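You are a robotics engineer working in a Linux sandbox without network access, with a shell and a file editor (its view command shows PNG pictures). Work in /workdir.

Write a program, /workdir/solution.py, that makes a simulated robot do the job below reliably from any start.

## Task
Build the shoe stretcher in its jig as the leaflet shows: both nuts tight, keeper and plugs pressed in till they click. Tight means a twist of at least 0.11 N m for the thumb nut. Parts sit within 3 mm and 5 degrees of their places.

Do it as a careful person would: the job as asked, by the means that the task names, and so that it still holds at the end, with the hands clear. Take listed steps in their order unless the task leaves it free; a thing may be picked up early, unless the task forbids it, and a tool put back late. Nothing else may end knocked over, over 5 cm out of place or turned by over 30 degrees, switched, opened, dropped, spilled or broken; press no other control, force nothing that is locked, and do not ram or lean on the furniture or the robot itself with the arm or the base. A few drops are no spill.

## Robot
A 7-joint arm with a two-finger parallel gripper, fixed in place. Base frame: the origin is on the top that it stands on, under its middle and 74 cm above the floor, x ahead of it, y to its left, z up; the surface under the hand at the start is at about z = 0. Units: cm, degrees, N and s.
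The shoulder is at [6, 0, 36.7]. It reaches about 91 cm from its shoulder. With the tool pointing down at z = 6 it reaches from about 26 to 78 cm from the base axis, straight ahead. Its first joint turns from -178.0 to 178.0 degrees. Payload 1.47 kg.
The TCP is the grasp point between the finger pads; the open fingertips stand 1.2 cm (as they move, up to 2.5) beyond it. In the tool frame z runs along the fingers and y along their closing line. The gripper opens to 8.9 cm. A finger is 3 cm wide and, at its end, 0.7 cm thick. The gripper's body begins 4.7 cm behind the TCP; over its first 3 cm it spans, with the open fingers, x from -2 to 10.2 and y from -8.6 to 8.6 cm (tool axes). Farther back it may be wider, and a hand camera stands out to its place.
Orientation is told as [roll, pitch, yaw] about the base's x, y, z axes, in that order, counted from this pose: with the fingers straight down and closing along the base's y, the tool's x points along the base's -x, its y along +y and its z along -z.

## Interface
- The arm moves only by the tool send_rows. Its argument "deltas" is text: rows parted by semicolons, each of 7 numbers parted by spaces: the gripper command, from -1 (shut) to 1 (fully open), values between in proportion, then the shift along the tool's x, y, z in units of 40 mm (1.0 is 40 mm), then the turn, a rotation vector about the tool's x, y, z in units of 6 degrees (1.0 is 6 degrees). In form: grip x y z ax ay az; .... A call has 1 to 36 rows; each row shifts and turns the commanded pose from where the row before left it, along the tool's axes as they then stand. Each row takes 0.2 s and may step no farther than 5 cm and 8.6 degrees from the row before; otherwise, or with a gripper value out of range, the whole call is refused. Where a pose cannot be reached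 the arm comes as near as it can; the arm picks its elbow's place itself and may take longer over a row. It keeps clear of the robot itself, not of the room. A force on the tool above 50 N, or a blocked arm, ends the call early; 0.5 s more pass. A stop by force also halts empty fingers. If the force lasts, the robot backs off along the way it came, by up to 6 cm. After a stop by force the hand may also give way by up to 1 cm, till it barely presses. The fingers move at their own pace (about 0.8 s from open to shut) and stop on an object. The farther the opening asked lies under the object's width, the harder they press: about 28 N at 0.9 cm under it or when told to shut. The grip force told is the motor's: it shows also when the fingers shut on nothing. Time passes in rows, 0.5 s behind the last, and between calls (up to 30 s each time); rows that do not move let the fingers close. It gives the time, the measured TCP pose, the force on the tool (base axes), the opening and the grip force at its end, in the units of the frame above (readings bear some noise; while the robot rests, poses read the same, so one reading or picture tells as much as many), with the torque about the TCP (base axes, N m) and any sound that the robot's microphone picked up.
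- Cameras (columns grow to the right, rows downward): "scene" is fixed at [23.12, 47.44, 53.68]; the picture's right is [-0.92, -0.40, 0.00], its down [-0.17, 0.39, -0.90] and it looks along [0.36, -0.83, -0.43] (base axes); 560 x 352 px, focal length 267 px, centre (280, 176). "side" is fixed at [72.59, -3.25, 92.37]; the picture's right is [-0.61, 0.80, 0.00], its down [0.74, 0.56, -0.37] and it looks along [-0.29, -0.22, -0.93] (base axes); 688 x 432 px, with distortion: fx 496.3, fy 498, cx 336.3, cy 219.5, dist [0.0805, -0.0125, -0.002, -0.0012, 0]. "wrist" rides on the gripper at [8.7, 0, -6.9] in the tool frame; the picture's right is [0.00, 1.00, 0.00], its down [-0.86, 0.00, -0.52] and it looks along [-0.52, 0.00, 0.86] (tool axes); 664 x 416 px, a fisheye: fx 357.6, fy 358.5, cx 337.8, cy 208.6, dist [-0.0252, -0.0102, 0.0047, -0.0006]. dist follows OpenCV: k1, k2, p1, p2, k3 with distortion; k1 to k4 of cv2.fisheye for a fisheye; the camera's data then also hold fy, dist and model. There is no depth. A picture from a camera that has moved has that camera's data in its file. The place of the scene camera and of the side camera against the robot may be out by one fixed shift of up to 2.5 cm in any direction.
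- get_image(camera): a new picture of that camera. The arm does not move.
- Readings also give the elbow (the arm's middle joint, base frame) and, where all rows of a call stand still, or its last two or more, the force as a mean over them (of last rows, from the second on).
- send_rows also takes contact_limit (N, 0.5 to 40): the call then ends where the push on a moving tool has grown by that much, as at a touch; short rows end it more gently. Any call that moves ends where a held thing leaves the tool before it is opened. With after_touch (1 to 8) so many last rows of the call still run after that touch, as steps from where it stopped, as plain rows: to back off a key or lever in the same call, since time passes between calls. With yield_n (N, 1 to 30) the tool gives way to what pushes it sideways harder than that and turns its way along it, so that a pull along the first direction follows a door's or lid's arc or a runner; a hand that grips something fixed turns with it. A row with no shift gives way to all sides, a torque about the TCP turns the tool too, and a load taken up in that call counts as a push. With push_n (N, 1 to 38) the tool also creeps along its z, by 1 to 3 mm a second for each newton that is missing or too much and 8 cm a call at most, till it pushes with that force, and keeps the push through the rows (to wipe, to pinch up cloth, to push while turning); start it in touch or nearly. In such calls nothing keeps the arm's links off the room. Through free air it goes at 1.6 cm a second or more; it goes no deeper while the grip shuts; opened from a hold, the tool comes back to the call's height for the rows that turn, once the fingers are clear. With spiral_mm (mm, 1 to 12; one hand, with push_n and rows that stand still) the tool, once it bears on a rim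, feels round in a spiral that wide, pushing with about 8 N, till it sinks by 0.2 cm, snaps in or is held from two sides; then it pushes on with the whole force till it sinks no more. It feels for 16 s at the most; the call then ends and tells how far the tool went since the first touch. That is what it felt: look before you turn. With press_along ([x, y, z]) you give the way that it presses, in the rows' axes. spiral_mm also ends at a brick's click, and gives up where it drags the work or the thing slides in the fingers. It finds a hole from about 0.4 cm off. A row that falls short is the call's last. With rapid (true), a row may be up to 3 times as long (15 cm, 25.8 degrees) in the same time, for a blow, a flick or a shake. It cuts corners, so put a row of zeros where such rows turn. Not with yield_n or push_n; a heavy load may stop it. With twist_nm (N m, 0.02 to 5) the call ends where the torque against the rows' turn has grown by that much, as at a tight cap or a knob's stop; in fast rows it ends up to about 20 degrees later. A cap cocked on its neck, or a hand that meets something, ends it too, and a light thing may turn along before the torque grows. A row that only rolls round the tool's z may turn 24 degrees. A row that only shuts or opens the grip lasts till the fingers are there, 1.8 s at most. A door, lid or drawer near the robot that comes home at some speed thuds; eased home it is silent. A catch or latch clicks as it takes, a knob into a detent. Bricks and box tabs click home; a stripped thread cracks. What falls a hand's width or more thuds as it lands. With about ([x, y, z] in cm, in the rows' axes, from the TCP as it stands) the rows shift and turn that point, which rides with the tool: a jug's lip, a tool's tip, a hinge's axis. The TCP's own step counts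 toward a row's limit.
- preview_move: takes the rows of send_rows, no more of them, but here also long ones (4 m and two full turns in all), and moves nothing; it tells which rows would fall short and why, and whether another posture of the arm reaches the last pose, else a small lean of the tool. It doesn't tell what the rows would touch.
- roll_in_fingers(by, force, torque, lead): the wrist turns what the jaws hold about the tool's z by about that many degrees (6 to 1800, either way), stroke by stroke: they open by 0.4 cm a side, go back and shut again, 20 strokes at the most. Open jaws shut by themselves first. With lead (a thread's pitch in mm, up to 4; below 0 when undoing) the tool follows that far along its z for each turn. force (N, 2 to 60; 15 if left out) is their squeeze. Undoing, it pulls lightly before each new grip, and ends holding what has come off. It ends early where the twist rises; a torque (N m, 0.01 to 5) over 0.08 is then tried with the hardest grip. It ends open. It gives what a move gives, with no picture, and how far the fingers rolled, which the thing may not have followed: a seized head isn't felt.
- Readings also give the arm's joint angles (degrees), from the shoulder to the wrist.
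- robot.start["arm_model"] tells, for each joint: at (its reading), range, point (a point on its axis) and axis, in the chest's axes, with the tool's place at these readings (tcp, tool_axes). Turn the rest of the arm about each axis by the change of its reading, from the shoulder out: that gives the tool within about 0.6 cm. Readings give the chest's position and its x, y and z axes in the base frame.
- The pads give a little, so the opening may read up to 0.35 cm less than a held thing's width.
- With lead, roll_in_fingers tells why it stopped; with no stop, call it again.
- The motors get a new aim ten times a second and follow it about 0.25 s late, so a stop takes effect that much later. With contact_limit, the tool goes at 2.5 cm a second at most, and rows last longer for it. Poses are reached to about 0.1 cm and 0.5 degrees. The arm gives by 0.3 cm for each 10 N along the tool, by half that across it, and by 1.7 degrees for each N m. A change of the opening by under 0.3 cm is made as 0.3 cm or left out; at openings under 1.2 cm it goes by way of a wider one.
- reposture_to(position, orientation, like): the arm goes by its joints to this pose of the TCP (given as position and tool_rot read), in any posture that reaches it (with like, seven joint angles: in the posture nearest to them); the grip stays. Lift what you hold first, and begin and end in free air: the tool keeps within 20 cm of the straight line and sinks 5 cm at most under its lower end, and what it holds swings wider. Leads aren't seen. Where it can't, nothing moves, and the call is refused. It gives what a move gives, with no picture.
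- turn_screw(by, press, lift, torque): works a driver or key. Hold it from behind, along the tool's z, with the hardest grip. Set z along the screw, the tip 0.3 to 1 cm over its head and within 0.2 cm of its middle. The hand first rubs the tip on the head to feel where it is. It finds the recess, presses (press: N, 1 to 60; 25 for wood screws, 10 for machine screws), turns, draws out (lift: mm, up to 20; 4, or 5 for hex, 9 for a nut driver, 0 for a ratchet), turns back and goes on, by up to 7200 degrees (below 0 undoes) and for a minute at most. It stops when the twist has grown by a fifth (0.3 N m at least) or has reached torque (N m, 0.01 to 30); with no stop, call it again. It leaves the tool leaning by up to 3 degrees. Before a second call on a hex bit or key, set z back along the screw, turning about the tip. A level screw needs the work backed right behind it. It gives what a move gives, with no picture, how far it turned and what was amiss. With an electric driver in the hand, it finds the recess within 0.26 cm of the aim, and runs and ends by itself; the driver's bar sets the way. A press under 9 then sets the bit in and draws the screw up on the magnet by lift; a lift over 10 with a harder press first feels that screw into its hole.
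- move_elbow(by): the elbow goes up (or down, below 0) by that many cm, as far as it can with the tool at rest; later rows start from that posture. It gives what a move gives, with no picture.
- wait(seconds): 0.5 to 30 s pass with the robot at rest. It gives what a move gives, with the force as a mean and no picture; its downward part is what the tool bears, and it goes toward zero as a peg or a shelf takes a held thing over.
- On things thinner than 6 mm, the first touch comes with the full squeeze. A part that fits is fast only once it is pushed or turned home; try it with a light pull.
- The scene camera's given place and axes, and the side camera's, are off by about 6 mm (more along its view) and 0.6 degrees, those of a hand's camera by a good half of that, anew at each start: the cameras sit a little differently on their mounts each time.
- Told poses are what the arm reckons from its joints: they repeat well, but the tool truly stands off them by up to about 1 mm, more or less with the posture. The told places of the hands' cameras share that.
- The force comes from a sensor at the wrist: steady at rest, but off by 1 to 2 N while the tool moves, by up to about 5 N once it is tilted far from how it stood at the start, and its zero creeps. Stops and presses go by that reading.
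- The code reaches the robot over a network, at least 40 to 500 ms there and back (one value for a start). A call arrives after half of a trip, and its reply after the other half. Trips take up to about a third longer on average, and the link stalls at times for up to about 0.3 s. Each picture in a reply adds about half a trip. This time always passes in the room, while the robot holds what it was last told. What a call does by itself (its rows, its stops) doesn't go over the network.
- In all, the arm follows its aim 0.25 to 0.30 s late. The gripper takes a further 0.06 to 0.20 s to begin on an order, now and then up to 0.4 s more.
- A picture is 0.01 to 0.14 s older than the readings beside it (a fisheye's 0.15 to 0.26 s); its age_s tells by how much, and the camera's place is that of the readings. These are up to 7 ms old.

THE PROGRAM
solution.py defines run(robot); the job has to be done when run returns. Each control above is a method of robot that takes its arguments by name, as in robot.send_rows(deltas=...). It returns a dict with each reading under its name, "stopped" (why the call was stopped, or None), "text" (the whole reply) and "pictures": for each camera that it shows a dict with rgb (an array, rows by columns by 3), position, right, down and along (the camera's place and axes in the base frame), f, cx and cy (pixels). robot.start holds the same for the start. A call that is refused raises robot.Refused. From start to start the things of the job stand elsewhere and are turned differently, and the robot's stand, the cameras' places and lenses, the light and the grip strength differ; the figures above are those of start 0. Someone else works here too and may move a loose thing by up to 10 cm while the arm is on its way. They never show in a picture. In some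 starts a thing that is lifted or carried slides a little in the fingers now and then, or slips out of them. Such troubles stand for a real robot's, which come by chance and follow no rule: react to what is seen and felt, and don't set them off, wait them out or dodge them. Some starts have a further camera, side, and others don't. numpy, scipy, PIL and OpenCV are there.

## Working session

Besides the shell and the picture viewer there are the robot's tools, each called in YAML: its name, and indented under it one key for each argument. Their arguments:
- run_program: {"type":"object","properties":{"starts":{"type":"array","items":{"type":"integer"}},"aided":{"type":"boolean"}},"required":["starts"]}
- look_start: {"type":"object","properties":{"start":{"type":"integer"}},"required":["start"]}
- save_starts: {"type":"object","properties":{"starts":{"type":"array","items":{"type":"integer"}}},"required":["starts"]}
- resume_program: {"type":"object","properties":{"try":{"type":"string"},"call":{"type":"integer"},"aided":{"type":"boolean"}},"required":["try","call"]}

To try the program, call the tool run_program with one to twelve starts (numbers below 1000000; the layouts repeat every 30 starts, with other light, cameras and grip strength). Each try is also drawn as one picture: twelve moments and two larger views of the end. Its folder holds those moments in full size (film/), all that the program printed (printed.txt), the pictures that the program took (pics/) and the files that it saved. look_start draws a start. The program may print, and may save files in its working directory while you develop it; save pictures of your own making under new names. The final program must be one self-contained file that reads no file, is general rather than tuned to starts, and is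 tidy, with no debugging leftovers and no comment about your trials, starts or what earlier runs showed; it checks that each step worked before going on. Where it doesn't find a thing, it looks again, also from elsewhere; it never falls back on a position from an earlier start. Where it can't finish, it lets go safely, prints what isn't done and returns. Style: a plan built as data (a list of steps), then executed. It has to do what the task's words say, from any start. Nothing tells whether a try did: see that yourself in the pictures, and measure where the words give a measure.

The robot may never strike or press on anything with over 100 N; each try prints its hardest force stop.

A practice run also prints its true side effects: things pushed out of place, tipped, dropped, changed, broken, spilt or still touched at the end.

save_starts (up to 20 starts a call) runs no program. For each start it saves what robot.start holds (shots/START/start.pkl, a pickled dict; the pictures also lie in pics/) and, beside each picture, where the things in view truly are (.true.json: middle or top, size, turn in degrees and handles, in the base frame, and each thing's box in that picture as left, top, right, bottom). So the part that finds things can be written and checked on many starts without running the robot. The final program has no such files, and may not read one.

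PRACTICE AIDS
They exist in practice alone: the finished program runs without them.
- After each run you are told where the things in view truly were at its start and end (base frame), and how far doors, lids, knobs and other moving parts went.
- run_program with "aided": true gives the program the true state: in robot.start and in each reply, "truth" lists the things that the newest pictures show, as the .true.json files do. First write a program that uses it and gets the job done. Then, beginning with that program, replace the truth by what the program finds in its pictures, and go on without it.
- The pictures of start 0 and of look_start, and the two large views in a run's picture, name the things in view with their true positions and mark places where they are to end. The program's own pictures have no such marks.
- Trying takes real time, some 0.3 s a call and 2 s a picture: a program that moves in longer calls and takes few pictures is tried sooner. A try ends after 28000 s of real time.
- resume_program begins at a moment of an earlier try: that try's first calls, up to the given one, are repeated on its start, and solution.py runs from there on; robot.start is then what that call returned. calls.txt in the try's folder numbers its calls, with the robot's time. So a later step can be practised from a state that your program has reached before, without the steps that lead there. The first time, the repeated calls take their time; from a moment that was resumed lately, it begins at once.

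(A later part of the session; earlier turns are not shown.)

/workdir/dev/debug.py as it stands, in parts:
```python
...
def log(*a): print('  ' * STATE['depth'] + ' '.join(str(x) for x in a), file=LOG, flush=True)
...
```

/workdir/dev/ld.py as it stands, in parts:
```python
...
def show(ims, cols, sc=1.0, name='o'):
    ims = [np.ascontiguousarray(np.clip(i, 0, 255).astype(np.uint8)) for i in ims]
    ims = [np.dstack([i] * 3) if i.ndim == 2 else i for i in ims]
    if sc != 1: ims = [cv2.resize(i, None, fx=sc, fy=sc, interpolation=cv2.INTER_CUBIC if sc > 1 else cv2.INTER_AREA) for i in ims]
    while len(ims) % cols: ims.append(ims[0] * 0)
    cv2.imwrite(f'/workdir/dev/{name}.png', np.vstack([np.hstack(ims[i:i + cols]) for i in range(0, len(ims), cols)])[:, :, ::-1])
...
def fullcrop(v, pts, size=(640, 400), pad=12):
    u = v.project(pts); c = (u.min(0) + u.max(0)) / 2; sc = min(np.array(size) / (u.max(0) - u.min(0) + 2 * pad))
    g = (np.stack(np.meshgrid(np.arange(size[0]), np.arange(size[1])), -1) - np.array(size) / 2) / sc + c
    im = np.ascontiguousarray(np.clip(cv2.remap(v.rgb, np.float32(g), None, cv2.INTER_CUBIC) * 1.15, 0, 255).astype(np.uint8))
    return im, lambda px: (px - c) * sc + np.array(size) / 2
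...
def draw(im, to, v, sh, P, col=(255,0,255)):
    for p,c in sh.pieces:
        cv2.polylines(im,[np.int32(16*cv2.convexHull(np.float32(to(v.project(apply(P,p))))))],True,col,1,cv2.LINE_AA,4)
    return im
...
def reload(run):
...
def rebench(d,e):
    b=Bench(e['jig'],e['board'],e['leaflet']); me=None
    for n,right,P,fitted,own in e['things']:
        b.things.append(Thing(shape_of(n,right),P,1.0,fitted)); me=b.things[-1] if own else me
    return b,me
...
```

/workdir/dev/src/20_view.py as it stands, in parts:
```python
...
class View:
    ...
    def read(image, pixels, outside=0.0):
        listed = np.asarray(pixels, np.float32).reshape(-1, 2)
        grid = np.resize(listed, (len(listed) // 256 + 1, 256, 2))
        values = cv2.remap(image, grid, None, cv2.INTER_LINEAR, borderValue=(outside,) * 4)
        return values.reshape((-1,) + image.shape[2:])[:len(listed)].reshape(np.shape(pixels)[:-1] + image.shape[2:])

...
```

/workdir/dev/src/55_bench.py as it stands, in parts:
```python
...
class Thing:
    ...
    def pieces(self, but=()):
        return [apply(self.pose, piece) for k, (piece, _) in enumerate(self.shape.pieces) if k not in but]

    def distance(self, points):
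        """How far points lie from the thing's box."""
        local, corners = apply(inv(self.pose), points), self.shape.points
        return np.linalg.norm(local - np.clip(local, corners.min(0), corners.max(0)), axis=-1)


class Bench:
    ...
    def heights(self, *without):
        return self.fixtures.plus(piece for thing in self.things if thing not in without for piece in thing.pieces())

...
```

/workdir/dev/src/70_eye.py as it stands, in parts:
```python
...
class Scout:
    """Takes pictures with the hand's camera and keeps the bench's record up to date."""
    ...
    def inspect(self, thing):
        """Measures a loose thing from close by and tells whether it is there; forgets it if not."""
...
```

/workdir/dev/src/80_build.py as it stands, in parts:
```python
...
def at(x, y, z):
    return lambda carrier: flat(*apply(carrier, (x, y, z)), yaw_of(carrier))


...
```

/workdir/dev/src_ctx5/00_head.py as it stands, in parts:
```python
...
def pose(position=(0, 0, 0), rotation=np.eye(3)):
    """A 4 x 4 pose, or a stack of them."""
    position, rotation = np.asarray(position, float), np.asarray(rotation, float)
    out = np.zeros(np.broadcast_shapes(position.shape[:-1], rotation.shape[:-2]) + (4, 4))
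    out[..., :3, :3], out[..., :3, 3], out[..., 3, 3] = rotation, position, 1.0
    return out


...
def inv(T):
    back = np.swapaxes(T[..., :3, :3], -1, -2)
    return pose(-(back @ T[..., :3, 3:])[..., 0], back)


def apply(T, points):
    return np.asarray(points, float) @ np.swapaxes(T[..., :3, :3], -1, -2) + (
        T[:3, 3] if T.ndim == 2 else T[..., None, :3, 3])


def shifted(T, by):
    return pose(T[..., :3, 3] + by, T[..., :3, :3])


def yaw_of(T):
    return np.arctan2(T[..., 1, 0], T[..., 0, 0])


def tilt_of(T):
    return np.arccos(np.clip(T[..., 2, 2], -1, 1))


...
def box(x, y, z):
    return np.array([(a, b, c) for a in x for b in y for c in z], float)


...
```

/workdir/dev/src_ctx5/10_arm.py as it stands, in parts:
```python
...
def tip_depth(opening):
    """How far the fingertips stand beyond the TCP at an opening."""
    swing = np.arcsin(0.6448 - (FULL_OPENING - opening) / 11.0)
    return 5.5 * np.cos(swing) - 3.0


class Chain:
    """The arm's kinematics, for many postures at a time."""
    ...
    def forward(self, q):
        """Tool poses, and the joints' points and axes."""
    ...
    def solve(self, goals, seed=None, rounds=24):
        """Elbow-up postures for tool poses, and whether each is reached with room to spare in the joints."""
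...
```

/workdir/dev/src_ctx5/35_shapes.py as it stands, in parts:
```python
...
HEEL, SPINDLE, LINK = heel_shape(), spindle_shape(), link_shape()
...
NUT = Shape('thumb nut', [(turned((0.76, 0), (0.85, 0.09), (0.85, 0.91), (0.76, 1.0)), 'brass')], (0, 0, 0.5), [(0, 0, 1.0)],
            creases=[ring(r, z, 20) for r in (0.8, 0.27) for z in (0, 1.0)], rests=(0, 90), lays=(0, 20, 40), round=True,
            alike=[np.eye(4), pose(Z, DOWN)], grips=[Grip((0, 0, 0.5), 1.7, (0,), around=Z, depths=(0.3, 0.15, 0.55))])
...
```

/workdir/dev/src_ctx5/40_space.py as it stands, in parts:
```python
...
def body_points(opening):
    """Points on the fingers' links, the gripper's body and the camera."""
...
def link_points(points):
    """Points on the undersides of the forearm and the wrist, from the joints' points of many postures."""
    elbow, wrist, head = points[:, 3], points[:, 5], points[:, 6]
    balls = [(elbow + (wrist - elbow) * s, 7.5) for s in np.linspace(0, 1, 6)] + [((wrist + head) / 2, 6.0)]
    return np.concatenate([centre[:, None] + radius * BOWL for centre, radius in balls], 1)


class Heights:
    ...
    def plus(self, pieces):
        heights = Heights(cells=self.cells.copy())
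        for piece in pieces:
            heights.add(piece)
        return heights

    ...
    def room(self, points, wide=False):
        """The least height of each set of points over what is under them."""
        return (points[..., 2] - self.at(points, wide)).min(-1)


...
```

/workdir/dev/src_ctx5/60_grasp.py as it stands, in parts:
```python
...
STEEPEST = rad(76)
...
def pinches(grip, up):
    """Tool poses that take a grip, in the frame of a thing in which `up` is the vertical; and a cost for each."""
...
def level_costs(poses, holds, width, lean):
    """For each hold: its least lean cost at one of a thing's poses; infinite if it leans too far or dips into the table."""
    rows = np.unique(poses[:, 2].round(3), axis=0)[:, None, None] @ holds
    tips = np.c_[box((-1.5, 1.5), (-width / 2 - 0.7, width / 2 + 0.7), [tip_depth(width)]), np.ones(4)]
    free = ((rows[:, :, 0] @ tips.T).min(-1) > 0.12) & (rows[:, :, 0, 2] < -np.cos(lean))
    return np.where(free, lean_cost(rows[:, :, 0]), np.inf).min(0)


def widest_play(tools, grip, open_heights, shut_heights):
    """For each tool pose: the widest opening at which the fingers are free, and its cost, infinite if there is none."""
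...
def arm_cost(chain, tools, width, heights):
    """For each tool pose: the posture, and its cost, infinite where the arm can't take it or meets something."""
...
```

```bash
cd /workdir/dev; ./sm 022_start7 022_start10 022_start11 022_start12 | grep -v '^[A-Za-z ]*#[0-9]*: l[0-9/]* T[-0-9.]* | chk' | cut -c1-260
```

```text
== 022_start7
Ltoe#13: ASIDE(plug t0) T-0.06 ASIDE(half t0) T- l5/5 T0.33 SP[-0.19, -0.01, -0.04] | chk [0.24, 0.05, 0.11] a0.80
spindle#118: l5/0 HAND[-0.13, 0.06, -0.44] t0 T0.68 SP[-0.0, -0.08, 0.23] | chk [-0.03, -0.03, -0.04] a0.60
keeper#144: l10/10 T0.19 1N noclick -0.19 PRESS T0.26 18N* | chk [-0.18, 0.11, -0.11] a0.94
toe link#181: ASIDE(link t0) !!no way to take the toe link 
toe link#191: ASIDE(link t0) !!no way to take the toe link 
toe link#200: ASIDE(link t0) !!no way to take the toe link 
Lnut#234: l0/0 T0.41 r720 r720 r720 r44! r1! | chk [0.03, -0.03, -0.01] a0.85
Rnut#273: l0/0 T0.96>0.61 r720 r720 r675! r1! | chk [0.02, 0.02, -0.1] a0.90
LinstepP#316: l0/0 HAND[-0.05, -0.21, -0.0] t0 T0.74>0.62 @[0.04, -0.03] 19N* | chk [-0.02, -0.01, -0.0] a0.89
RinstepP#353: gone(plug) ASIDE(plug t180) T- ASIDE(plug t93) T0.06 l36/15 T0.77>0.51 @[-0.01, -0.03] 11N noclick -0.00 PRESS T0.64 14N* | chk [-0.13, 0.09, -0.01] a0.98
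LfrontP#441: l25/25 HAND[0.31, 0.04, -0.08] t0 T0.81>0.47 @[0.15, -0.0] 14N noclick -0.10 PRESS T0.36 10N* | chk [-0.15, -0.03, -0.01] a0.96
RfrontP#486: l0/0 HAND[0.2, -0.05, -0.08] t0 T0.86>0.61 @[0.12, -0.02] 16N* | chk [-0.04, -0.05, -0.09] a0.91
end calls 524 views 105 clock 1354 cpu 59
== 022_start10
Ltoe#16: ASIDE(spindle t21) T0.14 l15/15 T0.03 | chk [-0.03, -0.21, 0.09] a0.84
Rtoe#63: l10/10 HAND[-0.03, 0.06, 0.25] t4 T0.54 SP[-0.01, -0.15, 0.01] | chk [0.01, -0.12, 0.08] a0.85
heel block#93: l20/20 T0.42 SP[-0.02, 0.03, 0.02] | chk [-0.06, -0.17, -0.06] a1.00
keeper#148: l25/25 HAND[-0.0, -0.08, -0.05] t3 T0.28 0N noclick -0.10 PRESS T0.29 29N* | chk [0.06, 0.04, -0.0] a0.98
Lnut#208: l0/0 T0.46 r720 r720 r687! r1! | chk [0.04, 0.04, -0.08] a0.77
Rnut#245: l0/0 T0.46 r720 r720 r720 r1! r1! | chk [0.0, -0.01, 0.0] a0.81
LinstepP#285: l10/10 T0.77>0.59 @[0.09, -0.05] 14N* | chk [-0.01, 0.02, -0.09] a0.84
RinstepP#322: l10/10 !!a part slipped out of the fingers 
RinstepP#342: l10/10 T0.85>0.59 @[0.09, -0.06] 30N noclick -0.03 PRESS T0.55 17N* | chk [0.02, -0.01, -0.1] a0.90
LfrontP#392: l5/5 T0.87>0.52 @[0.04, -0.02] 12N* | chk [0.02, 0.06, 0.0] a0.85
RfrontP#431: l5/5 T0.78>0.57 @[0.03, -0.07] 11N* | chk [0.03, 0.01, -0.08] a0.80
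end calls 468 views 86 clock 1347 cpu 77
== 022_start11
Ltoe#17: ASIDE(plug t0) T0.05 l15/15 HAND[0.11, -0.11, 0.78] t13 T0.70 SP[-0.15, -0.09, 0.16] HAND[0.33, -0.38, 0.42] t10 T0.74 SP[0.22, -0.15, 0.01] | chk [-0.01, 0.07, 0.06] a0.78
keeper#141: l17/30 T0.21 1N noclick -0.17 PRESS T0.22 22N* | chk [0.05, -0.08, -0.01] a0.91
toe link#177: l0/0 HAND[0.0, -0.19, 0.11] t0 T1.68>1.57 T0.30 | chk [-0.04, 0.01, 0.02] a0.50
Lnut#213: ASIDE(nut t0) !!no way to take the thumb nut 
Lnut#222: l0/0 T0.40 r720 r720 r686! r1! | chk [0.0, 0.01, -0.05] a0.77
Rnut#261: ASIDE(nut t0) !!no way to take the thumb nut 
Rnut#270: ASIDE(nut t0) !!no way to take the thumb nut 
Rnut#281: ASIDE(nut t0) !!no way to take the thumb nut 
Rnut#290: ASIDE(nut t0) !!no way to take the thumb nut 
Rnut#299: l20/20 HAND[-0.11, -0.13, -0.43] t0 T0.67>0.67 T0.59 r720 r720 r687! r1! | chk [-0.03, 0.01, 0.01] a0.73
LinstepP#347: l5/5 T0.84>0.62 @[0.04, -0.09] 15N* | chk [0.0, 0.01, 0.01] a0.93
RinstepP#384: l0/0 HAND[0.03, 0.02, -0.01] t3 T0.83>0.57 @[0.05, 0.04] 10N* | chk [0.11, -0.0, -0.03] a0.86
LfrontP#421: l5/5 T0.90>0.59 @[0.02, 0.02] 30N noclick 0.46 PRESS T0.62 10N* | chk [-0.03, -0.01, 0.05] a0.83
RfrontP#472: l0/0 HAND[0.22, -0.16, -0.0] t0 T0.93>0.55 @[0.01, -0.05] 8N* | chk [-0.16, 0.05, -0.01] a0.83
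end calls 536 views 110 clock 1456 cpu 62
== 022_start12
Ltoe#18: ASIDE(plug t0) T-0.01 ASIDE(plug t0) T-0.03 l5/5 T0.01 | chk [-0.03, 0.02, 0.06] a0.84
keeper#165: ASIDE(keeper t90) T0.04 ASIDE(keeper t49) T0.03 l30/30 HAND[-0.08, 0.0, -0.38] t1 T0.04 1N noclick -0.34 PRESS T0.28 18N* | chk [0.02, -0.03, -0.11] a0.95
Lnut#265: l0/0 T0.42 r720 r720 r720 r10! r1! | chk [0.0, 0.01, -0.05] a0.77
Rnut#309: l5/5 T0.46 r720 r720 r671! r1! | chk [-0.0, -0.01, -0.08] a0.77
LinstepP#346: l10/10 T0.68>0.46 @[-0.0, -0.06] 10N* | chk [-0.07, 0.07, -0.01] a0.95
RinstepP#381: l10/10 T0.70>0.60 @[0.08, -0.07] 16N noclick -0.15 PRESS T0.27 9N* | chk [0.03, 0.05, 0.01] a0.94
LfrontP#424: l0/0 T0.76>0.61 @[0.03, -0.03] 14N* | chk [0.03, 0.06, -0.09] a0.94
RfrontP#458: l5/5 T0.84>0.58 @[-0.01, -0.07] 16N* | chk [-0.05, 0.01, -0.13] a0.93
end calls 494 views 92 clock 1316 cpu 113
```

```bash
cd /workdir/dev; cat lg; ./lg 022_start2 'do left nut' 32 170 | head -40; grep -n '< inspect' ../runs/022_start2/log.txt | tail -12 | cut -c1-200;  grep -n '< inspect' ../runs/022_start11/log.txt | grep nut | cut -c1-200; grep -n '< inspect' ../runs/022_start7/log.txt | grep link | cut -c1-200; grep -n '< inspect' ../runs/022_start8/log.txt | grep plug | cut -c1-200
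```

```text
#!/bin/bash
# lg RUN [from-pattern] [lines] [width]
f=$(ls -d /workdir/runs/*$1 | tail -1)/log.txt
sed "s/'stops so far': '[^']*',\? \?//; s/'stops so far': \[[^]]*\],\? \?//; s/'stops so far': [0-9]*,\? \?//; s/ {}$//; s/out of reach, approached as far as the arm can/SHORT/" $f | grep -v '^ *view\|send_rows {} p[^]]*] q[^]]*] F[^]]*] M[^]]*] w[0-9.]* *$' | sed -n "/${2:-> do}/,\$p" | cut -c1-${4:-230} | head -${3:-80}
271:  < inspect True <spacer [36.95 12.09  0.  ] y133.6 t0.0 s0.99> TRUE brass spacer d[ 0.01  0.07 -0.02] dyaw 133.5 tilt 0
277:  < inspect True <thumb nut [26.73 31.36  0.  ] y163.0 t0.0 s0.93> TRUE thumb nut d[ 0.06 -0.05  0.  ] dyaw 146.9 tilt 0
293:  < inspect True <thumb nut [26.61 10.98  0.78] y138.4 t0.0 s0.99> TRUE thumb nut d[ 0.05 -0.04 -0.02] dyaw 41.3 tilt 0
313:  < inspect True <thumb nut [26.58 10.94  0.78] y131.8 t0.0 s0.99> TRUE thumb nut d[-0.05  0.01 -0.02] dyaw 34.8 tilt 0
334:  < inspect True <thumb nut [26.59 10.93  0.78] y133.2 t0.0 s0.99> TRUE thumb nut d[-0.07  0.01 -0.02] dyaw 36.1 tilt 0
374:  < inspect True <thumb nut [26.75 31.34  0.  ] y82.3 t0.0 s0.90> TRUE thumb nut d[ 0.03 -0.06  0.  ] dyaw 66.3 tilt 0
396:  < inspect True <thumb nut [26.73 31.35  0.  ] y130.5 t0.0 s0.93> TRUE thumb nut d[ 0.05 -0.05  0.  ] dyaw 114.4 tilt 0
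418:  < inspect True <thumb nut [26.69 31.36  0.  ] y129.5 t0.0 s0.94> TRUE thumb nut d[ 0.09 -0.03  0.  ] dyaw 113.5 tilt 0
441:  < inspect True <thumb nut [26.71 31.38  0.  ] y131.9 t0.0 s0.95> TRUE thumb nut d[ 0.09 -0.06  0.  ] dyaw 115.8 tilt 0
462:  < inspect True <thumb nut [26.72 31.35  0.  ] y85.2 t0.0 s0.94> TRUE thumb nut d[ 0.06 -0.04  0.  ] dyaw 69.1 tilt 0
485:  < inspect True <thumb nut [26.72 31.36  0.  ] y132.6 t0.0 s0.94> TRUE thumb nut d[ 0.07 -0.04  0.  ] dyaw 116.5 tilt 0
507:  < inspect True <thumb nut [26.72 31.34  0.  ] y134.4 t0.0 s0.95> TRUE thumb nut d[ 0.05 -0.03  0.  ] dyaw 118.4 tilt 0
218:  < inspect True <thumb nut [-1.37  7.05  0.02] y48.6 t0.0 s0.97> TRUE thumb nut d[ 0.09 -0.07  0.02] dyaw 134.6 tilt 0
235:  < inspect True <thumb nut [20.95  3.38  0.  ] y48.9 t0.0 s0.98> TRUE thumb nut d[ 0.1  -0.24  0.  ] dyaw -129.1 tilt 0
270:  < inspect True <thumb nut [-1.34  7.06  0.05] y49.2 t0.0 s0.95> TRUE thumb nut d[ 0.12 -0.08  0.05] dyaw 135.3 tilt 0
288:  < inspect True <thumb nut [-1.35  7.08  0.06] y47.8 t0.0 s0.95> TRUE thumb nut d[ 0.13 -0.06  0.06] dyaw 133.8 tilt 0
305:  < inspect True <thumb nut [-1.4   7.01  0.01] y47.6 t0.0 s0.95> TRUE thumb nut d[ 0.04 -0.08  0.01] dyaw 133.7 tilt 0
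322:  < inspect True <thumb nut [-1.26  7.12  0.04] y62.5 t0.0 s0.90> TRUE thumb nut d[ 0.22 -0.1   0.04] dyaw 148.5 tilt 0
338:  < inspect True <thumb nut [-1.36  7.08  0.14] y48.7 t0.0 s0.96> TRUE thumb nut d[ 0.12 -0.05  0.14] dyaw 134.8 tilt 0
196:  < inspect True <toe link [15.01 15.46  1.65] y-179.9 t0.0 s0.97> TRUE toe link d[-0.08  0.   -0.05] dyaw -179.9 tilt 0
215:  < inspect True <toe link [14.96 15.37  1.64] y-180.0 t0.0 s0.95> TRUE toe link d[-0.03  0.09 -0.06] dyaw -180.0 tilt 0
234:  < inspect True <toe link [14.97 15.42  1.69] y-179.9 t0.0 s0.92> TRUE toe link d[-0.04  0.04 -0.01] dyaw -179.9 tilt 0
253:  < inspect True <toe link [14.92 15.4   1.68] y-179.8 t0.0 s0.95> TRUE toe link d[ 0.01  0.06 -0.02] dyaw -179.9 tilt 0
299:  < inspect True <plug [7.75 8.26 2.02] y97.4 t143.0 s0.56> TRUE bunion plug d[-0.03  0.08  0.22] dyaw -80.7 tilt 96
320:  < inspect True <plug [ 0.12 22.46  0.14] y94.0 t50.9 s0.71> TRUE bunion plug d[-0.05  0.12 -0.03] dyaw 169.9 tilt 50
338:  < inspect True <plug [ 26.51 -13.52   1.01] y86.7 t93.1 s0.86> TRUE bunion plug d[-0.04 -0.01 -0.04] dyaw -83.4 tilt 93
370:  < inspect True <plug [12.95  8.16  0.46] y-32.7 t63.3 s0.41> TRUE bunion plug d[0.15 0.21 0.01] dyaw 150.2 tilt 93
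388:  < inspect True <plug [-18.01  13.52   2.  ] y-94.7 t180.0 s0.77> TRUE bunion plug d[-0.04  0.01  0.  ] dyaw 106.2 tilt 180
408:  < inspect True <plug [29.44 -1.94  1.01] y-58.8 t93.0 s0.86> TRUE bunion plug d[-0.11  0.09 -0.04] dyaw -95.9 tilt 93
441:  < inspect True <plug [13.92  6.43  1.03] y-89.4 t93.1 s0.70> TRUE bunion plug d[-0.07 -0.    0.07] dyaw 93.5 tilt 93
479:  < inspect True <plug [29.35 -8.68  0.11] y-176.4 t49.2 s0.80> TRUE bunion plug d[ 0.01  0.03 -0.03] dyaw -118.5 tilt 50
512:  < inspect True <plug [ 0.11 22.45  0.14] y92.1 t50.9 s0.69> TRUE bunion plug d[-0.06  0.1  -0.03] dyaw 168.0 tilt 50
530:  < inspect True <plug [ 0.13 22.43  0.14] y92.8 t50.9 s0.68> TRUE bunion plug d[-0.08  0.09 -0.03] dyaw 168.8 tilt 50
548:  < inspect True <plug [ 0.17 22.51  0.14] y93.2 t50.9 s0.67> TRUE bunion plug d[-0.    0.06 -0.03] dyaw 169.2 tilt 50
566:  < inspect True <plug [ 0.15 22.45  0.14] y89.8 t50.9 s0.65> TRUE bunion plug d[-0.06  0.03 -0.03] dyaw 165.7 tilt 50
584:  < inspect True <plug [ 0.18 22.47  0.14] y92.4 t50.9 s0.68> TRUE bunion plug d[-0.04  0.03 -0.03] dyaw 168.4 tilt 50
602:  < inspect True <plug [ 0.17 22.43  0.14] y92.8 t50.9 s0.67> TRUE bunion plug d[-0.08  0.05 -0.03] dyaw 168.8 tilt 50
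620:  < inspect True <plug [ 0.14 22.43  0.14] y90.2 t50.9 s0.63> TRUE bunion plug d[-0.07  0.05 -0.03] dyaw 166.1 tilt 50
```

```bash
cd /workdir/dev; export OMP_NUM_THREADS=1; for r in 2 7 8 11; do grep -n -A1 '> inspect' ../runs/022_start$r/log.txt | grep -A1 'nut \[26\|link\|plug \[ 0\.\|nut \[-1' | grep view | awk '{printf "%s ", $3}'; echo; done; cat > t_way.py <<'E'
# t_way.py RUN,view ... : the surroundings of an inspected thing
exec(open('/workdir/dev/ld.py').read())
def case(a):
    run,k=a.split(','); k=int(k); vs,d=reload(run); e=[e for e in d['events'] if e['name']=='inspect' and e['view']==k][0]
    b,me=rebench(d,e); views=vs[k:k+2]; s=Scout.__new__(Scout); s.bench=b; s.pictures=lambda *a:views; s.dismissed=[]; s.inspect(me)
    return b,me,views,Chain(d['arm']),d
if __name__=='__main__':
  ims=[]
  for a in sys.argv[1:]:
    b,me,views,chain,d=case(a); J=b.jig; c=apply(inv(J),me.middle)
    print(a,me.shape.name,c,'r',np.linalg.norm((me.middle-chain.shoulder)[:2]),'board',apply(inv(J),b.board[:3,3]),'leaflet',apply(inv(J),b.leaflet[:3,3]),np.degrees(yaw_of(inv(J)@b.leaflet)),[(t.shape.name,apply(inv(J),t.middle).round(1)) for t in b.things if t is not me and t.distance(me.middle)<4])
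    g=np.stack(np.meshgrid(np.linspace(-8,8,300),np.linspace(8,-8,300),[0.]),-1)[:,:,0]+c
    h=b.heights().at(apply(J,g)); ims.append(cv2.applyColorMap(np.uint8(np.clip(np.sqrt(h/10),0,1)*255),cv2.COLORMAP_JET)[:,:,::-1])
    for v in views: ims.append(draw(*fullcrop(v,me.middle+box((-4,4),(-4,4),(-1,1)),(300,300),2),v,me.shape,me.pose))
  show(ims,6,0.85)
E
```

```text
47 53 58 66 70 75 80 90 98 106 114 122 130 138 
42 46 50 54 
39 60 92 96 108 112 116 
40 56 60 64 72 
```

```bash
cd /workdir/dev; export OMP_NUM_THREADS=1; python t_way.py 022_start2,46 022_start2,57 022_start7,41 022_start8,38 022_start8,59 022_start11,39 2>&1 | tail; grep -n 'view 4[5-8] \|inspect' ../runs/022_start2/log.txt | head -30 | cut -c1-120
```

```text
Traceback (most recent call last):
  File "/workdir/dev/t_way.py", line 10, in <module>
    b,me,views,chain,d=case(a); J=b.jig; c=apply(inv(J),me.middle)
                       ~~~~^^^
  File "/workdir/dev/t_way.py", line 4, in case
    run,k=a.split(','); k=int(k); vs,d=reload(run); e=[e for e in d['events'] if e['name']=='inspect' and e['view']==k][0]
                                                      ~~~~~~~~~~~~~~~~~~~~~~~~~~~~~~~~~~~~~~~~~~~~~~~~~~~~~~~~~~~~~~~~~^^^
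IndexError: list index out of range
29:  > inspect  <plug [9.52 2.47 1.51] y-128.9 t50.9 s0.92> [call 15, t 32]
32:  < inspect True <plug [8.88 1.71 1.2 ] y138.4 t0.0 s0.89> TRUE bunion plug d[-0.05  0.03  0.  ] dyaw 135.3 tilt 0
43:  > inspect  <toe half [-34.19   4.25   0.12] y104.1 t0.5 s5.65> [call 32, t 75]
46:  < inspect True <toe half [-34.33   4.25   0.01] y104.3 t0.0 s6.04> TRUE toe half d[ 0.04  0.05 -0.04] dyaw 0.3 tilt
59:  > inspect  <toe half [-22.15 -22.19  -0.11] y105.2 t0.0 s6.04> [call 48, t 114]
62:  < inspect True <toe half [-22.13 -22.23  -0.  ] y105.2 t0.0 s5.99> TRUE toe half d[-0.01  0.08 -0.05] dyaw 0.2 tilt
82:  > inspect  <toe half [-22.84   4.36   0.04] y96.3 t0.7 s6.21> [call 74, t 166]
85:  < inspect True <toe half [-22.88   4.43   0.  ] y96.4 t0.0 s6.02> TRUE toe half d[ 0.02  0.03 -0.05] dyaw 0.3 tilt 
104:  > inspect  <heel block [ 14.56 -14.96  -0.15] y-90.1 t0.5 s5.92> [call 97, t 215]
107:  < inspect True <heel block [ 14.61 -14.87  -0.  ] y-90.2 t0.0 s6.14> TRUE heel block d[ 0.02 -0.06 -0.03] dyaw -0.
119:  > inspect  <heel block [15.63 -9.88 -0.03] y-102.1 t0.0 s6.05> [call 110, t 241]
122:  < inspect True <heel block [15.65 -9.91 -0.01] y-102.1 t0.0 s6.36> TRUE heel block d[-0.02  0.   -0.03] dyaw -0.1 
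142:  > inspect  <spindle [-1.66 12.    2.96] y0.1 t0.9 s0.79> [call 136, t 298]
145:  < inspect True <spindle [-1.72 11.99  2.94] y0.1 t0.1 s0.83> TRUE spreader spindle d[ 0.03  0.05 -0.06] dyaw 0.1 t
170:  > inspect  <keeper [29.7  -5.24 -0.25] y-55.1 t0.2 s0.58> [call 162, t 352]
173:  < inspect True <keeper [29.6  -5.09  0.  ] y-51.7 t0.0 s0.87> TRUE brass keeper d[ 0.09  0.03 -0.09] dyaw -179.7 t
196:    view 45 q [ 17.  32.   5. 101.   1.  47.  80.]
197:    view 46 q [  9.  39.  19.  91. -15.  56.   3.]
201:  > inspect  <toe link [15.   15.51  1.66] y-179.8 t0.8 s0.99> [call 199, t 425]
202:    view 47 q [-16.  22.   7. 136.  -7.  22.  12.]
203:    view 48 q [ 10.  24. -16. 133.  12.  25. 104.]
206:  < inspect True <toe link [14.97 15.55  1.73] y179.7 t0.0 s0.91> TRUE toe link d[0.03 0.04 0.03] dyaw 179.7 tilt 0
228:  > inspect  <thumb nut [26.14 10.77  1.23] y-167.9 t90.2 s0.75> [call 222, t 470]
231:  < inspect True <thumb nut [26.58 10.99  0.78] y137.4 t0.0 s0.95> TRUE thumb nut d[ 0.09 -0.02 -0.02] dyaw 40.3 til
248:  > inspect  <thumb nut [26.14 10.66  1.3 ] y-159.6 t90.1 s0.76> [call 237, t 504]
251:  < inspect True <thumb nut [26.57 10.93  0.78] y129.8 t0.0 s0.97> TRUE thumb nut d[ 0.04  0.02 -0.02] dyaw 32.7 til
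268:  > inspect  <thumb nut [35.76 12.59  0.66] y-35.6 t90.0 s0.43> [call 252, t 541]
271:  < inspect True <spacer [36.95 12.09  0.  ] y133.6 t0.0 s0.99> TRUE brass spacer d[ 0.01  0.07 -0.02] dyaw 133.5 ti
274:  > inspect  <thumb nut [26.99 30.96  0.94] y-21.1 t90.0 s0.67> [call 260, t 576]
277:  < inspect True <thumb nut [26.73 31.36  0.  ] y163.0 t0.0 s0.93> TRUE thumb nut d[ 0.06 -0.05  0.  ] dyaw 146.9 ti
```

```bash
cd /workdir/dev; export OMP_NUM_THREADS=1; cat > iv <<'E'
#!/bin/bash
# iv RUN [pattern]: the inspects with their first view
f=$(ls -d /workdir/runs/*$1 | tail -1)/log.txt
awk '/> inspect/{w=1} /^ *view /{if(w){v=$2;w=0}} /< inspect/{sub(/^ *< inspect /,""); print "v" v, $0}' $f | grep "${2:-.}" | cut -c1-150
E
chmod +x iv; ./iv 022_start2 nut | head -4 | cut -c1-50;./iv 022_start7 link | head -1 | cut -c1-50; ./iv 022_start8 plug | head -4| cut -c1-50; ./iv 022_start11 nut | head -1| cut -c1-50; sed -n 228,247p ../runs/022_start2/log.txt | cut -c1-250
```

```text
v53 True <thumb nut [26.58 10.99  0.78] y137.4 t0.
v58 True <thumb nut [26.57 10.93  0.78] y129.8 t0.
v66 True <thumb nut [26.73 31.36  0.  ] y163.0 t0.
v70 True <thumb nut [26.61 10.98  0.78] y138.4 t0.
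v42 True <toe link [15.01 15.46  1.65] y-179.9 t0.
v57 True <plug [7.75 8.26 2.02] y97.4 t143.0 s0.56
v60 True <plug [ 0.12 22.46  0.14] y94.0 t50.9 s0.
v64 True <plug [ 26.51 -13.52   1.01] y86.7 t93.1 
v70 True <plug [12.95  8.16  0.46] y-32.7 t63.3 s0
v46 True <thumb nut [-1.37  7.05  0.02] y48.6 t0.0
  > inspect  <thumb nut [26.14 10.77  1.23] y-167.9 t90.2 s0.75> [call 222, t 470]
    view 53 q [ -7.  25.  -1. 132. -21.  46. -20.]
    view 54 q [-24.  24.  -7. 133.  29.  46.  20.]
  < inspect True <thumb nut [26.58 10.99  0.78] y137.4 t0.0 s0.95> TRUE thumb nut d[ 0.09 -0.02 -0.02] dyaw 40.3 tilt 0
  < choose_grasp <grasp c0.04 w1.7 open 3.1/3.1 lean 0/0 q[-19.  23.  -0. 152.  -0.   5.  99.]>
  > take  <thumb nut [26.58 10.99  0.78] y137.4 t0.0 s0.95>  [call 226, t 479]
    view 55 q [ -1.  17. -14. 153.  19.  11.  85.]
    fit thumb nut (v55) moved [-0.05 -0.05 -0.01] [ 0. -0.  0.] agreed 0.91 -> [26.65 10.98  0.77] y137.4 t0.0 T thumb nut d[ 0.03 -0.07 -0.03] dyaw 40.3 tilt 0
    #231 send_rows {'contact_limit': 6} p[38.76, -11.33, 3.71] q[ -6  23  -7 151  23   6  80] F[0.5, 0.6, 2.1] M[-0.07, 0.08, 0.0] w3.12 stopped in row 3: TOUCH 
    TROUBLE the fingers do not come down round the thumb nut
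  TROUBLE the fingers do not come down round the thumb nut
> recover  [call 231, t 488]
  view 56 q [ -3.  -6. -19. 149.  -8.  31.  30.]
  view 57 q [ 11. -10. -26. 152.   3.  35. -77.]
  notice_small - <spacer [37.12 12.04 -0.22] y137.3 t0.1 s0.75>
  notice_small - <plug [19.65 16.05  0.71] y136.6 t0.1 s0.95>
  notice_small + <spacer [36.96 12.05 -0.03] y136.7 t0.0 s0.70>  TRUE brass spacer d[-0.02  0.09 -0.05] dyaw 136.7 tilt 0
  notice_small + <thumb nut [26.14 10.66  1.3 ] y-159.6 t90.1 s0.76>  TRUE thumb nut d[0.09 0.02 0.  ] dyaw 103.3 tilt 0
  notice_small + <plug [19.1 16.8  1.2] y-52.6 t50.9 s0.89>  TRUE bunion plug d[0.21 0.04 0.03] dyaw 96.3 tilt 0
> do  left nut [call 237, t 504]
```

```bash
cd /workdir/dev; export OMP_NUM_THREADS=1; python t_way.py 022_start2,53 022_start2,66 022_start7,42 022_start8,60 022_start8,70 022_start11,46 2>&1 | tail; grep 'TOUCH\|choose_grasp\|TROUBLE the fing' ../runs/022_start2/log.txt | tail -42 | head -20 | cut -c1-200
```

```text
022_start2,53 thumb nut [26.575 10.988  1.279] r 34.69465953509433 board [ 6.341 15.139 -0.021] leaflet [ 2.83  24.896  0.   ] 0.25382706786634573 []
022_start2,66 thumb nut [26.726 31.357  0.5  ] r 53.70308485090526 board [ 6.341 15.139 -0.021] leaflet [ 2.83  24.896  0.   ] 0.25382706786634573 []
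022_start7,42 toe link [15.007 15.461  1.854] r 47.11339149792181 board [ 6.005 15.012 -0.011] leaflet [-0.781 24.06   0.   ] 0.14217436832588773 []
022_start8,60 plug [ 0.046 23.509  0.99 ] r 41.555304024222295 board [ 6.188 15.247 -0.027] leaflet [-3.477 24.879 -0.   ] -2.4573215457326625 []
022_start8,70 plug [13.949  7.474  1.064] r 39.00034159320103 board [ 6.188 15.247 -0.027] leaflet [-3.477 24.879 -0.   ] -2.4573215457326625 [('toe half', array([5.9, 2.5, 2.7]))]
022_start11,46 thumb nut [-1.368  7.048  0.52 ] r 33.33360869243576 board [ 6.1   15.217 -0.003] leaflet [-1.035 24.809  0.   ] 1.8793453314202673 [('toe half', array([6.1, 2.5, 2.7]))]
  < choose_grasp <grasp c0.04 w1.7 open 3.1/3.1 lean 0/0 q[-19.  23.  -0. 152.  -0.   5.  99.]>
    #231 send_rows {'contact_limit': 6} p[38.76, -11.33, 3.71] q[ -6  23  -7 151  23   6  80] F[0.5, 0.6, 2.1] M[-0.07, 0.08, 0.0] w3.12 stopped in row 3: TOUCH 
    TROUBLE the fingers do not come down round the thumb nut
  TROUBLE the fingers do not come down round the thumb nut
  < choose_grasp <grasp c0.04 w1.7 open 3.1/3.1 lean 0/0 q[ -19.   23.   -0.  152.   -0.    5. -104.]>
    #246 send_rows {'contact_limit': 6} p[38.84, -11.25, 3.74] q[ -15   22   -1  151    8    5 -110] F[0.9, 0.3, 1.3] M[-0.02, 0.13, -0.01] w3.08 stopped in row 3: TOUCH 
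    TROUBLE the fingers do not come down round the thumb nut
  TROUBLE the fingers do not come down round the thumb nut
  < choose_grasp None
  < choose_grasp None
    < choose_grasp None
  < choose_grasp <grasp c0.04 w1.7 open 3.1/3.1 lean 0/0 q[-19.  23.  -0. 152.  -0.   5.  98.]>
    #279 send_rows {'contact_limit': 6} p[38.85, -11.37, 3.73] q[-17  22   0 151   3   5  94] F[1.3, 0.3, 0.9] M[-0.07, 0.12, -0.01] w3.08 stopped in row 3: TOUCH 
    TROUBLE the fingers do not come down round the thumb nut
  TROUBLE the fingers do not come down round the thumb nut
  < choose_grasp <grasp c0.04 w1.7 open 3.1/3.1 lean 0/0 q[-19.  23.  -0. 152.  -0.   5.  89.]>
    #294 send_rows {'contact_limit': 6} p[38.74, -11.41, 3.71] q[ -5  23  -8 150  27   6  68] F[0.6, 0.1, 1.6] M[-0.01, 0.12, -0.01] w3.12 stopped in row 4: TOUCH 
    TROUBLE the fingers do not come down round the thumb nut
  TROUBLE the fingers do not come down round the thumb nut
  < choose_grasp <grasp c0.04 w1.7 open 3.1/3.1 lean 0/0 q[-19.  23.  -0. 152.  -0.   5. 103.]>
```

View /workdir/dev/o.png

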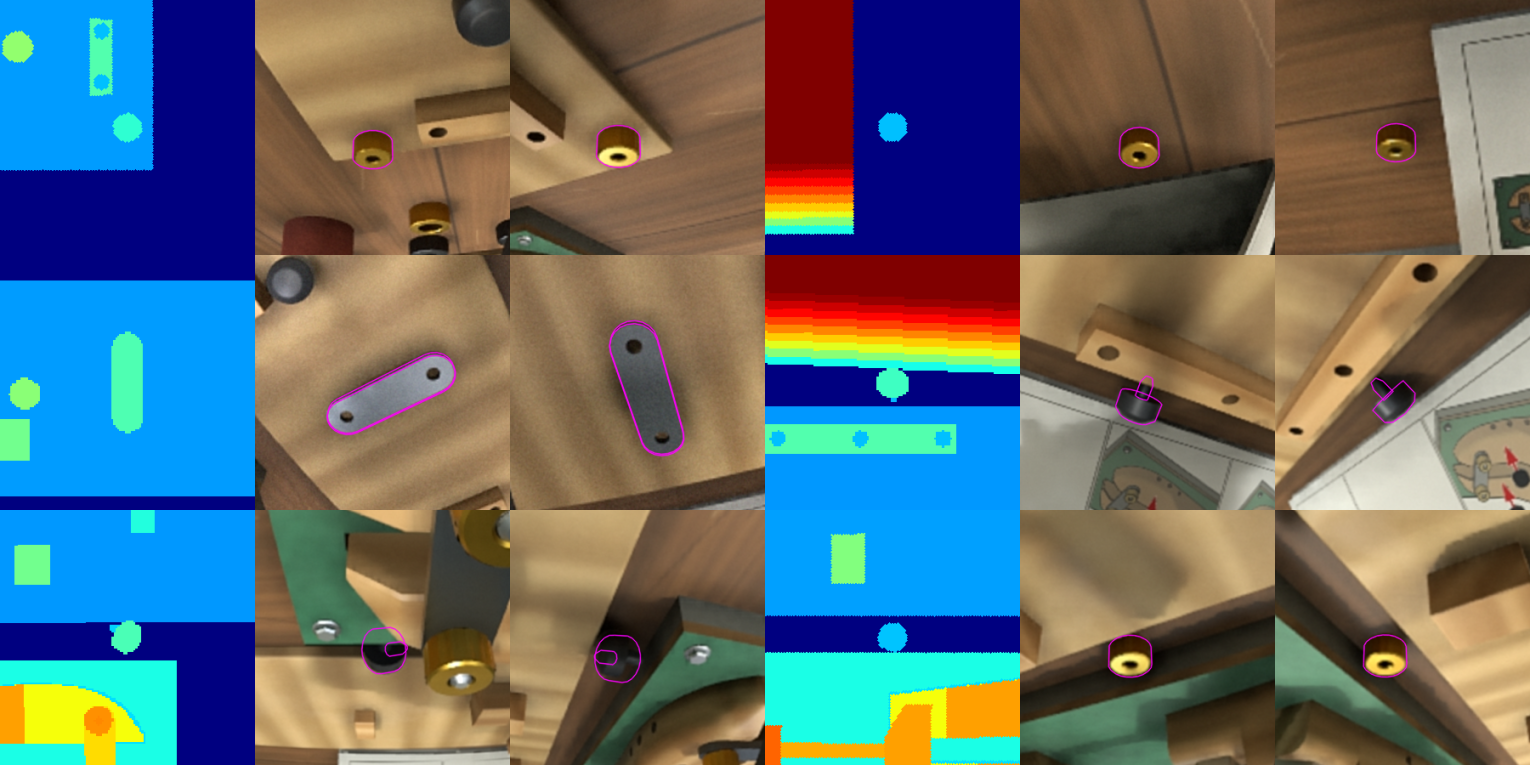

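```bash
cd /workdir/dev; export OMP_NUM_THREADS=1; sed -n 332,345p ../runs/022_start2/log.txt | cut -c1-220; grep -n '^ *2[23][0-9]\b' ../runs/022_start2/calls.txt | sed -n 8,14p | cut -c1-330; cat > t_x.py <<'E'
exec(open('/workdir/dev/t_way.py').read().split("if __name__")[0])
vs,d=reload('022_start2'); ims=[vs[55].rgb,vs[60].rgb]; show(ims,2)
b,me,views,chain,d=case('022_start7,42')
print([(t.shape.name,apply(inv(b.jig),t.middle).round(1)) for t in b.things if not t.fitted])
H=b.heights(me); whole=H.plus(me.pieces())
for grip in LINK.grips:
    holds,costs=pinches(grip,me.pose[2,:3]); k=np.argsort(costs+level_costs(me.pose[None],holds,grip.width,STEEPEST))[:5]
    print(widest_play(me.pose@holds[k],grip,whole,H.plus(me.pieces(grip.pieces))),arm_cost(chain,me.pose@holds[k],grip.width,whole)[1])
E
python t_x.py; sed -n 194,215p ../runs/022_start7/log.txt | cut -c1-160
```

```text
    #304 reposture_to  p[40.13, -8.98, 11.66] q[ -3  12   0 142 -35  42 -34] F[0.5, -0.1, -0.7] M[-0.04, 0.1, -0.04] w8.89  
    view 81 q [-16.  29.  -6. 124.   8.  54.   2.]
  < inspect True <thumb nut [26.59 10.93  0.78] y133.2 t0.0 s0.99> TRUE thumb nut d[-0.07  0.01 -0.02] dyaw 36.1 tilt 0
  < choose_grasp <grasp c0.04 w1.7 open 3.1/3.1 lean 0/0 q[-19.  23.  -0. 152.  -0.   5. 103.]>
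  > take  <thumb nut [26.59 10.93  0.78] y133.2 t0.0 s0.99>  [call 306, t 697]
    view 82 q [  1.  17. -16. 152.  24.  12.  85.]
    fit thumb nut (v82) moved [ 0.03 -0.06 -0.01] [-0. -0.  0.] agreed 0.92 -> [26.62 10.99  0.77] y133.2 t0.0 T thumb nut d[-0.04 -0.05 -0.03] dyaw 36.1 tilt 0
    #311 send_rows {'contact_limit': 6} p[38.76, -11.39, 3.65] q[ -4  23  -8 150  29   7  80] F[-0.5, 1.1, 4.5] M[-0.06, 0.05, -0.01] w3.12  
  > insert  left nut [call 313, t 713]
    view 83 q [ 23.  12. -14. 150.   8.  19.  92.]
    fit thumb nut (v83) moved [ 0.01  0.01 -0.02] [ 0.11  0.01 -0.  ] agreed 0.80 -> [12.37  2.26  6.89] y164.8 t0.2 
    fit thumb nut (v83) moved [ 0.01  0.22 -0.44] [-24.24   0.17  -0.04] agreed 0.61 -> [12.38  2.25  6.52] y162.6 t24.1 
    in hand  TRUE thumb nut d[-0.02 -0.01 -0.01] dyaw 37.7 tilt 0
    fit toe half (v83) moved [0. 0. 0.] [0. 0. 0.] agreed 0.00 -> [6.81 2.76 1.2 ] y-0.4 t0.0 T toe half d[ 0.07 -0.03 -0.05] dyaw 0.5 tilt 0
227:227 481.8 s send_rows
228:228 485.1 s send_rows
229:229 485.3 s get_image
230:230 486.6 s send_rows
231:231 488.1 s send_rows
232:232 489.3 s send_rows
233:233 490.9 s send_rows
[('sleeve', array([38.9,  3. ,  1.9])), ('toe link', array([15. , 15.5,  1.9])), ('thumb nut', array([29.2, 26.5,  0.3])), ('spacer', array([36.9, 12. ,  0.3])), ('plug', array([ 4.7, -8.4,  1.4])), ('plug', array([ -3.7, -16.8,   1.3])), ('plug', array([-24.5,  21.6,   1.1])), ('knurled nut', array([43.8, 11. ,  0.3])), ('knurled nut', array([42.2, 18.4,  0.5])), ('thumb nut', array([21.9,  2.3,  0.6])), ('plug', array([ 8.5, 14.8,  2. ]))]
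(array([0., 0., 0., 0., 0.]), array([inf, inf, inf, inf, inf])) [0.285 0.    0.    0.487 0.   ]
(array([7.6, 7.6, 7.6, 7.6, 7.6]), array([0., 0., 0., 0., 0.])) [0. 0. 0. 0. 0.]
    notice_small - <plug [ 8.69 13.79  1.2 ] y110.0 t50.8 s0.73>
    notice_small + <plug [ 8.55 14.75  0.6 ] y179.5 t0.1 s0.88>  TRUE bunion plug d[-0.12  0.01 -0.2 ] dyaw 72.4 tilt 0
  < inspect True <toe link [15.01 15.46  1.65] y-179.9 t0.0 s0.97> TRUE toe link d[-0.08  0.   -0.05] dyaw -179.9 tilt 0
  < choose_grasp None
  < choose_grasp None
  > put_aside  <toe link [15.01 15.46  1.65] y-179.9 t0.0 s0.97>  [call 185, t 389]
    < choose_grasp None
    TROUBLE no way to take the toe link
  TROUBLE no way to take the toe link
> recover  [call 185, t 389]
  view 44 q [-44.  12. -18. 126.  -3.  42.  90.]
  view 45 q [-38.  10. -23. 129.  -1.  46. 134.]
  notice_small - <plug [ 8.55 14.75  0.6 ] y179.5 t0.1 s0.88>
  notice_small + <toe link [14.88 15.44  1.69] y180.0 t0.4 s0.98>  TRUE toe link d[ 0.05  0.02 -0.01] dyaw 179.9 tilt 0
  notice_small + <plug [ 9.45 15.44  2.13] y35.2 t93.1 s0.84>  TRUE bunion plug d[-0.21 -0.11  0.27] dyaw -71.9 tilt 0
> do  toe link [call 191, t 409]
  > inspect  <toe link [14.88 15.44  1.69] y180.0 t0.4 s0.98> [call 191, t 409]
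    view 46 q [-44.  28. -13. 126.  10.  29. 130.]
    view 47 q [-67.  26.   9. 130. -10.  25.  40.]
    notice_small - <plug [ 9.45 15.44  2.13] y35.2 t93.1 s0.84>
    notice_small + <plug [ 7.93 13.86  1.1 ] y55.7 t51.0 s0.93>  TRUE bunion plug d[ 0.06  0.26 -0.07] dyaw -51.4 tilt 0
  < inspect True <toe link [14.96 15.37  1.64] y-180.0 t0.0 s0.95> TRUE toe link d[-0.03  0.09 -0.06] dyaw -180.0 tilt 0
```

View /workdir/dev/o.png

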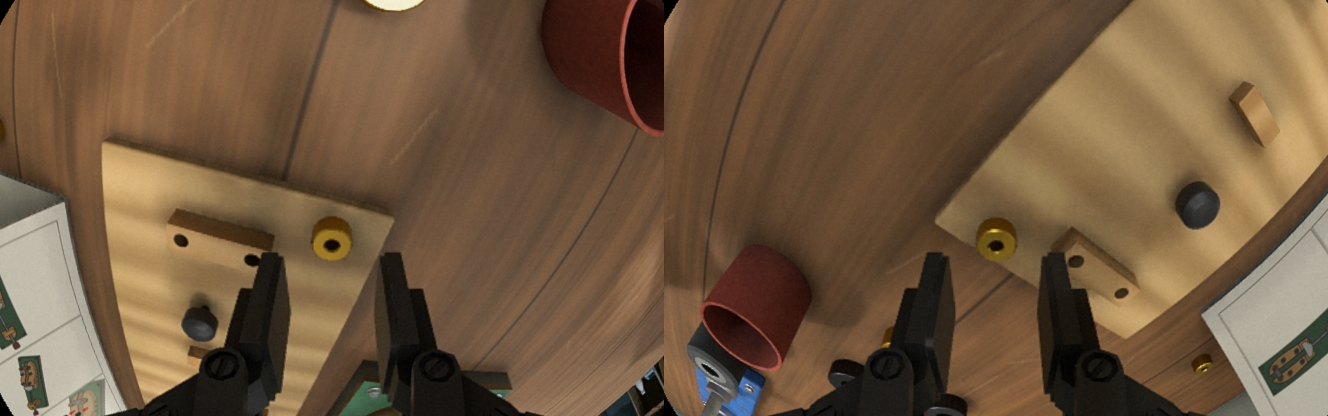

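```bash
cd /workdir/dev; export OMP_NUM_THREADS=1; cat > t_x.py <<'E'
exec(open('/workdir/dev/t_way.py').read().split("if __name__")[0])
vs,d=reload('022_start2')
for k,p in ((55,[38.76,-11.33,3.71]),(60,[38.84,-11.25,3.74]),(82,[38.76,-11.39,3.72])):
    T=pose(p,vs[k].hand[:3,:3]); print(apply(inv(T)@d['board'],box((17.9,19.25),[-2.05],[2.1])), tip_depth(3.1))
b,me,views,chain,d=case('022_start2,66')
H=b.heights(me); whole=H.plus(me.pieces()); grip=NUT.grips[0]
holds,costs=pinches(grip,me.pose[2,:3]); k=np.argsort(costs+level_costs(me.pose[None],holds,grip.width,STEEPEST))[:3000]
P=me.pose@holds[k]; op,c=widest_play(P,grip,whole,H); P=P[np.isfinite(c)]; print(len(P))
q,r=chain.solve(P); r2=chain.solve(shifted(P,Z*6),q,8)[1]; a=whole.room(apply(P,body_points(2.7)),True); l=whole.room(link_points(chain.forward(q)[1]),True)
print(r.sum(),r2.sum(),(a>.4).sum(),(l>.9).sum(),((a>.4)&(l>.9)).sum(),np.isfinite(arm_cost(chain,P,1.7,whole)[1]).sum())
ok=(a>.4)&(l>.9); print(np.degrees(np.pi-tilt_of(P[ok])).round()[:20], l[a>.4].max())
ims=[cv2.imread('/workdir/runs/022_start2/film.png')[:,:,::-1]]
show([vs[66].rgb,vs[67].rgb,vs[68].rgb,vs[69].rgb],2)
E
python t_x.py
```

```text
[[-1.631 -2.709  1.625]
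 [-0.343 -2.305  1.629]] 2.4612890456374856
[[ 0.388  3.048  1.667]
 [-0.652  2.187  1.662]] 2.4612890456374856
[[-1.867 -2.553  1.64 ]
 [-0.552 -2.249  1.633]] 2.4612890456374856
208
208 208 0 182 0 0Traceback (most recent call last):
  File "/workdir/dev/t_x.py", line 11, in <module>
    ok=(a>.4)&(l>.9); print(np.degrees(np.pi-tilt_of(P[ok])).round()[:20], l[a>.4].max())
                                                                           ~~~~~~~~~~~^^
    return umr_maximum(a, axis, None, out, keepdims, initial, where)
ValueError: zero-size array to reduction operation maximum which has no identity
```

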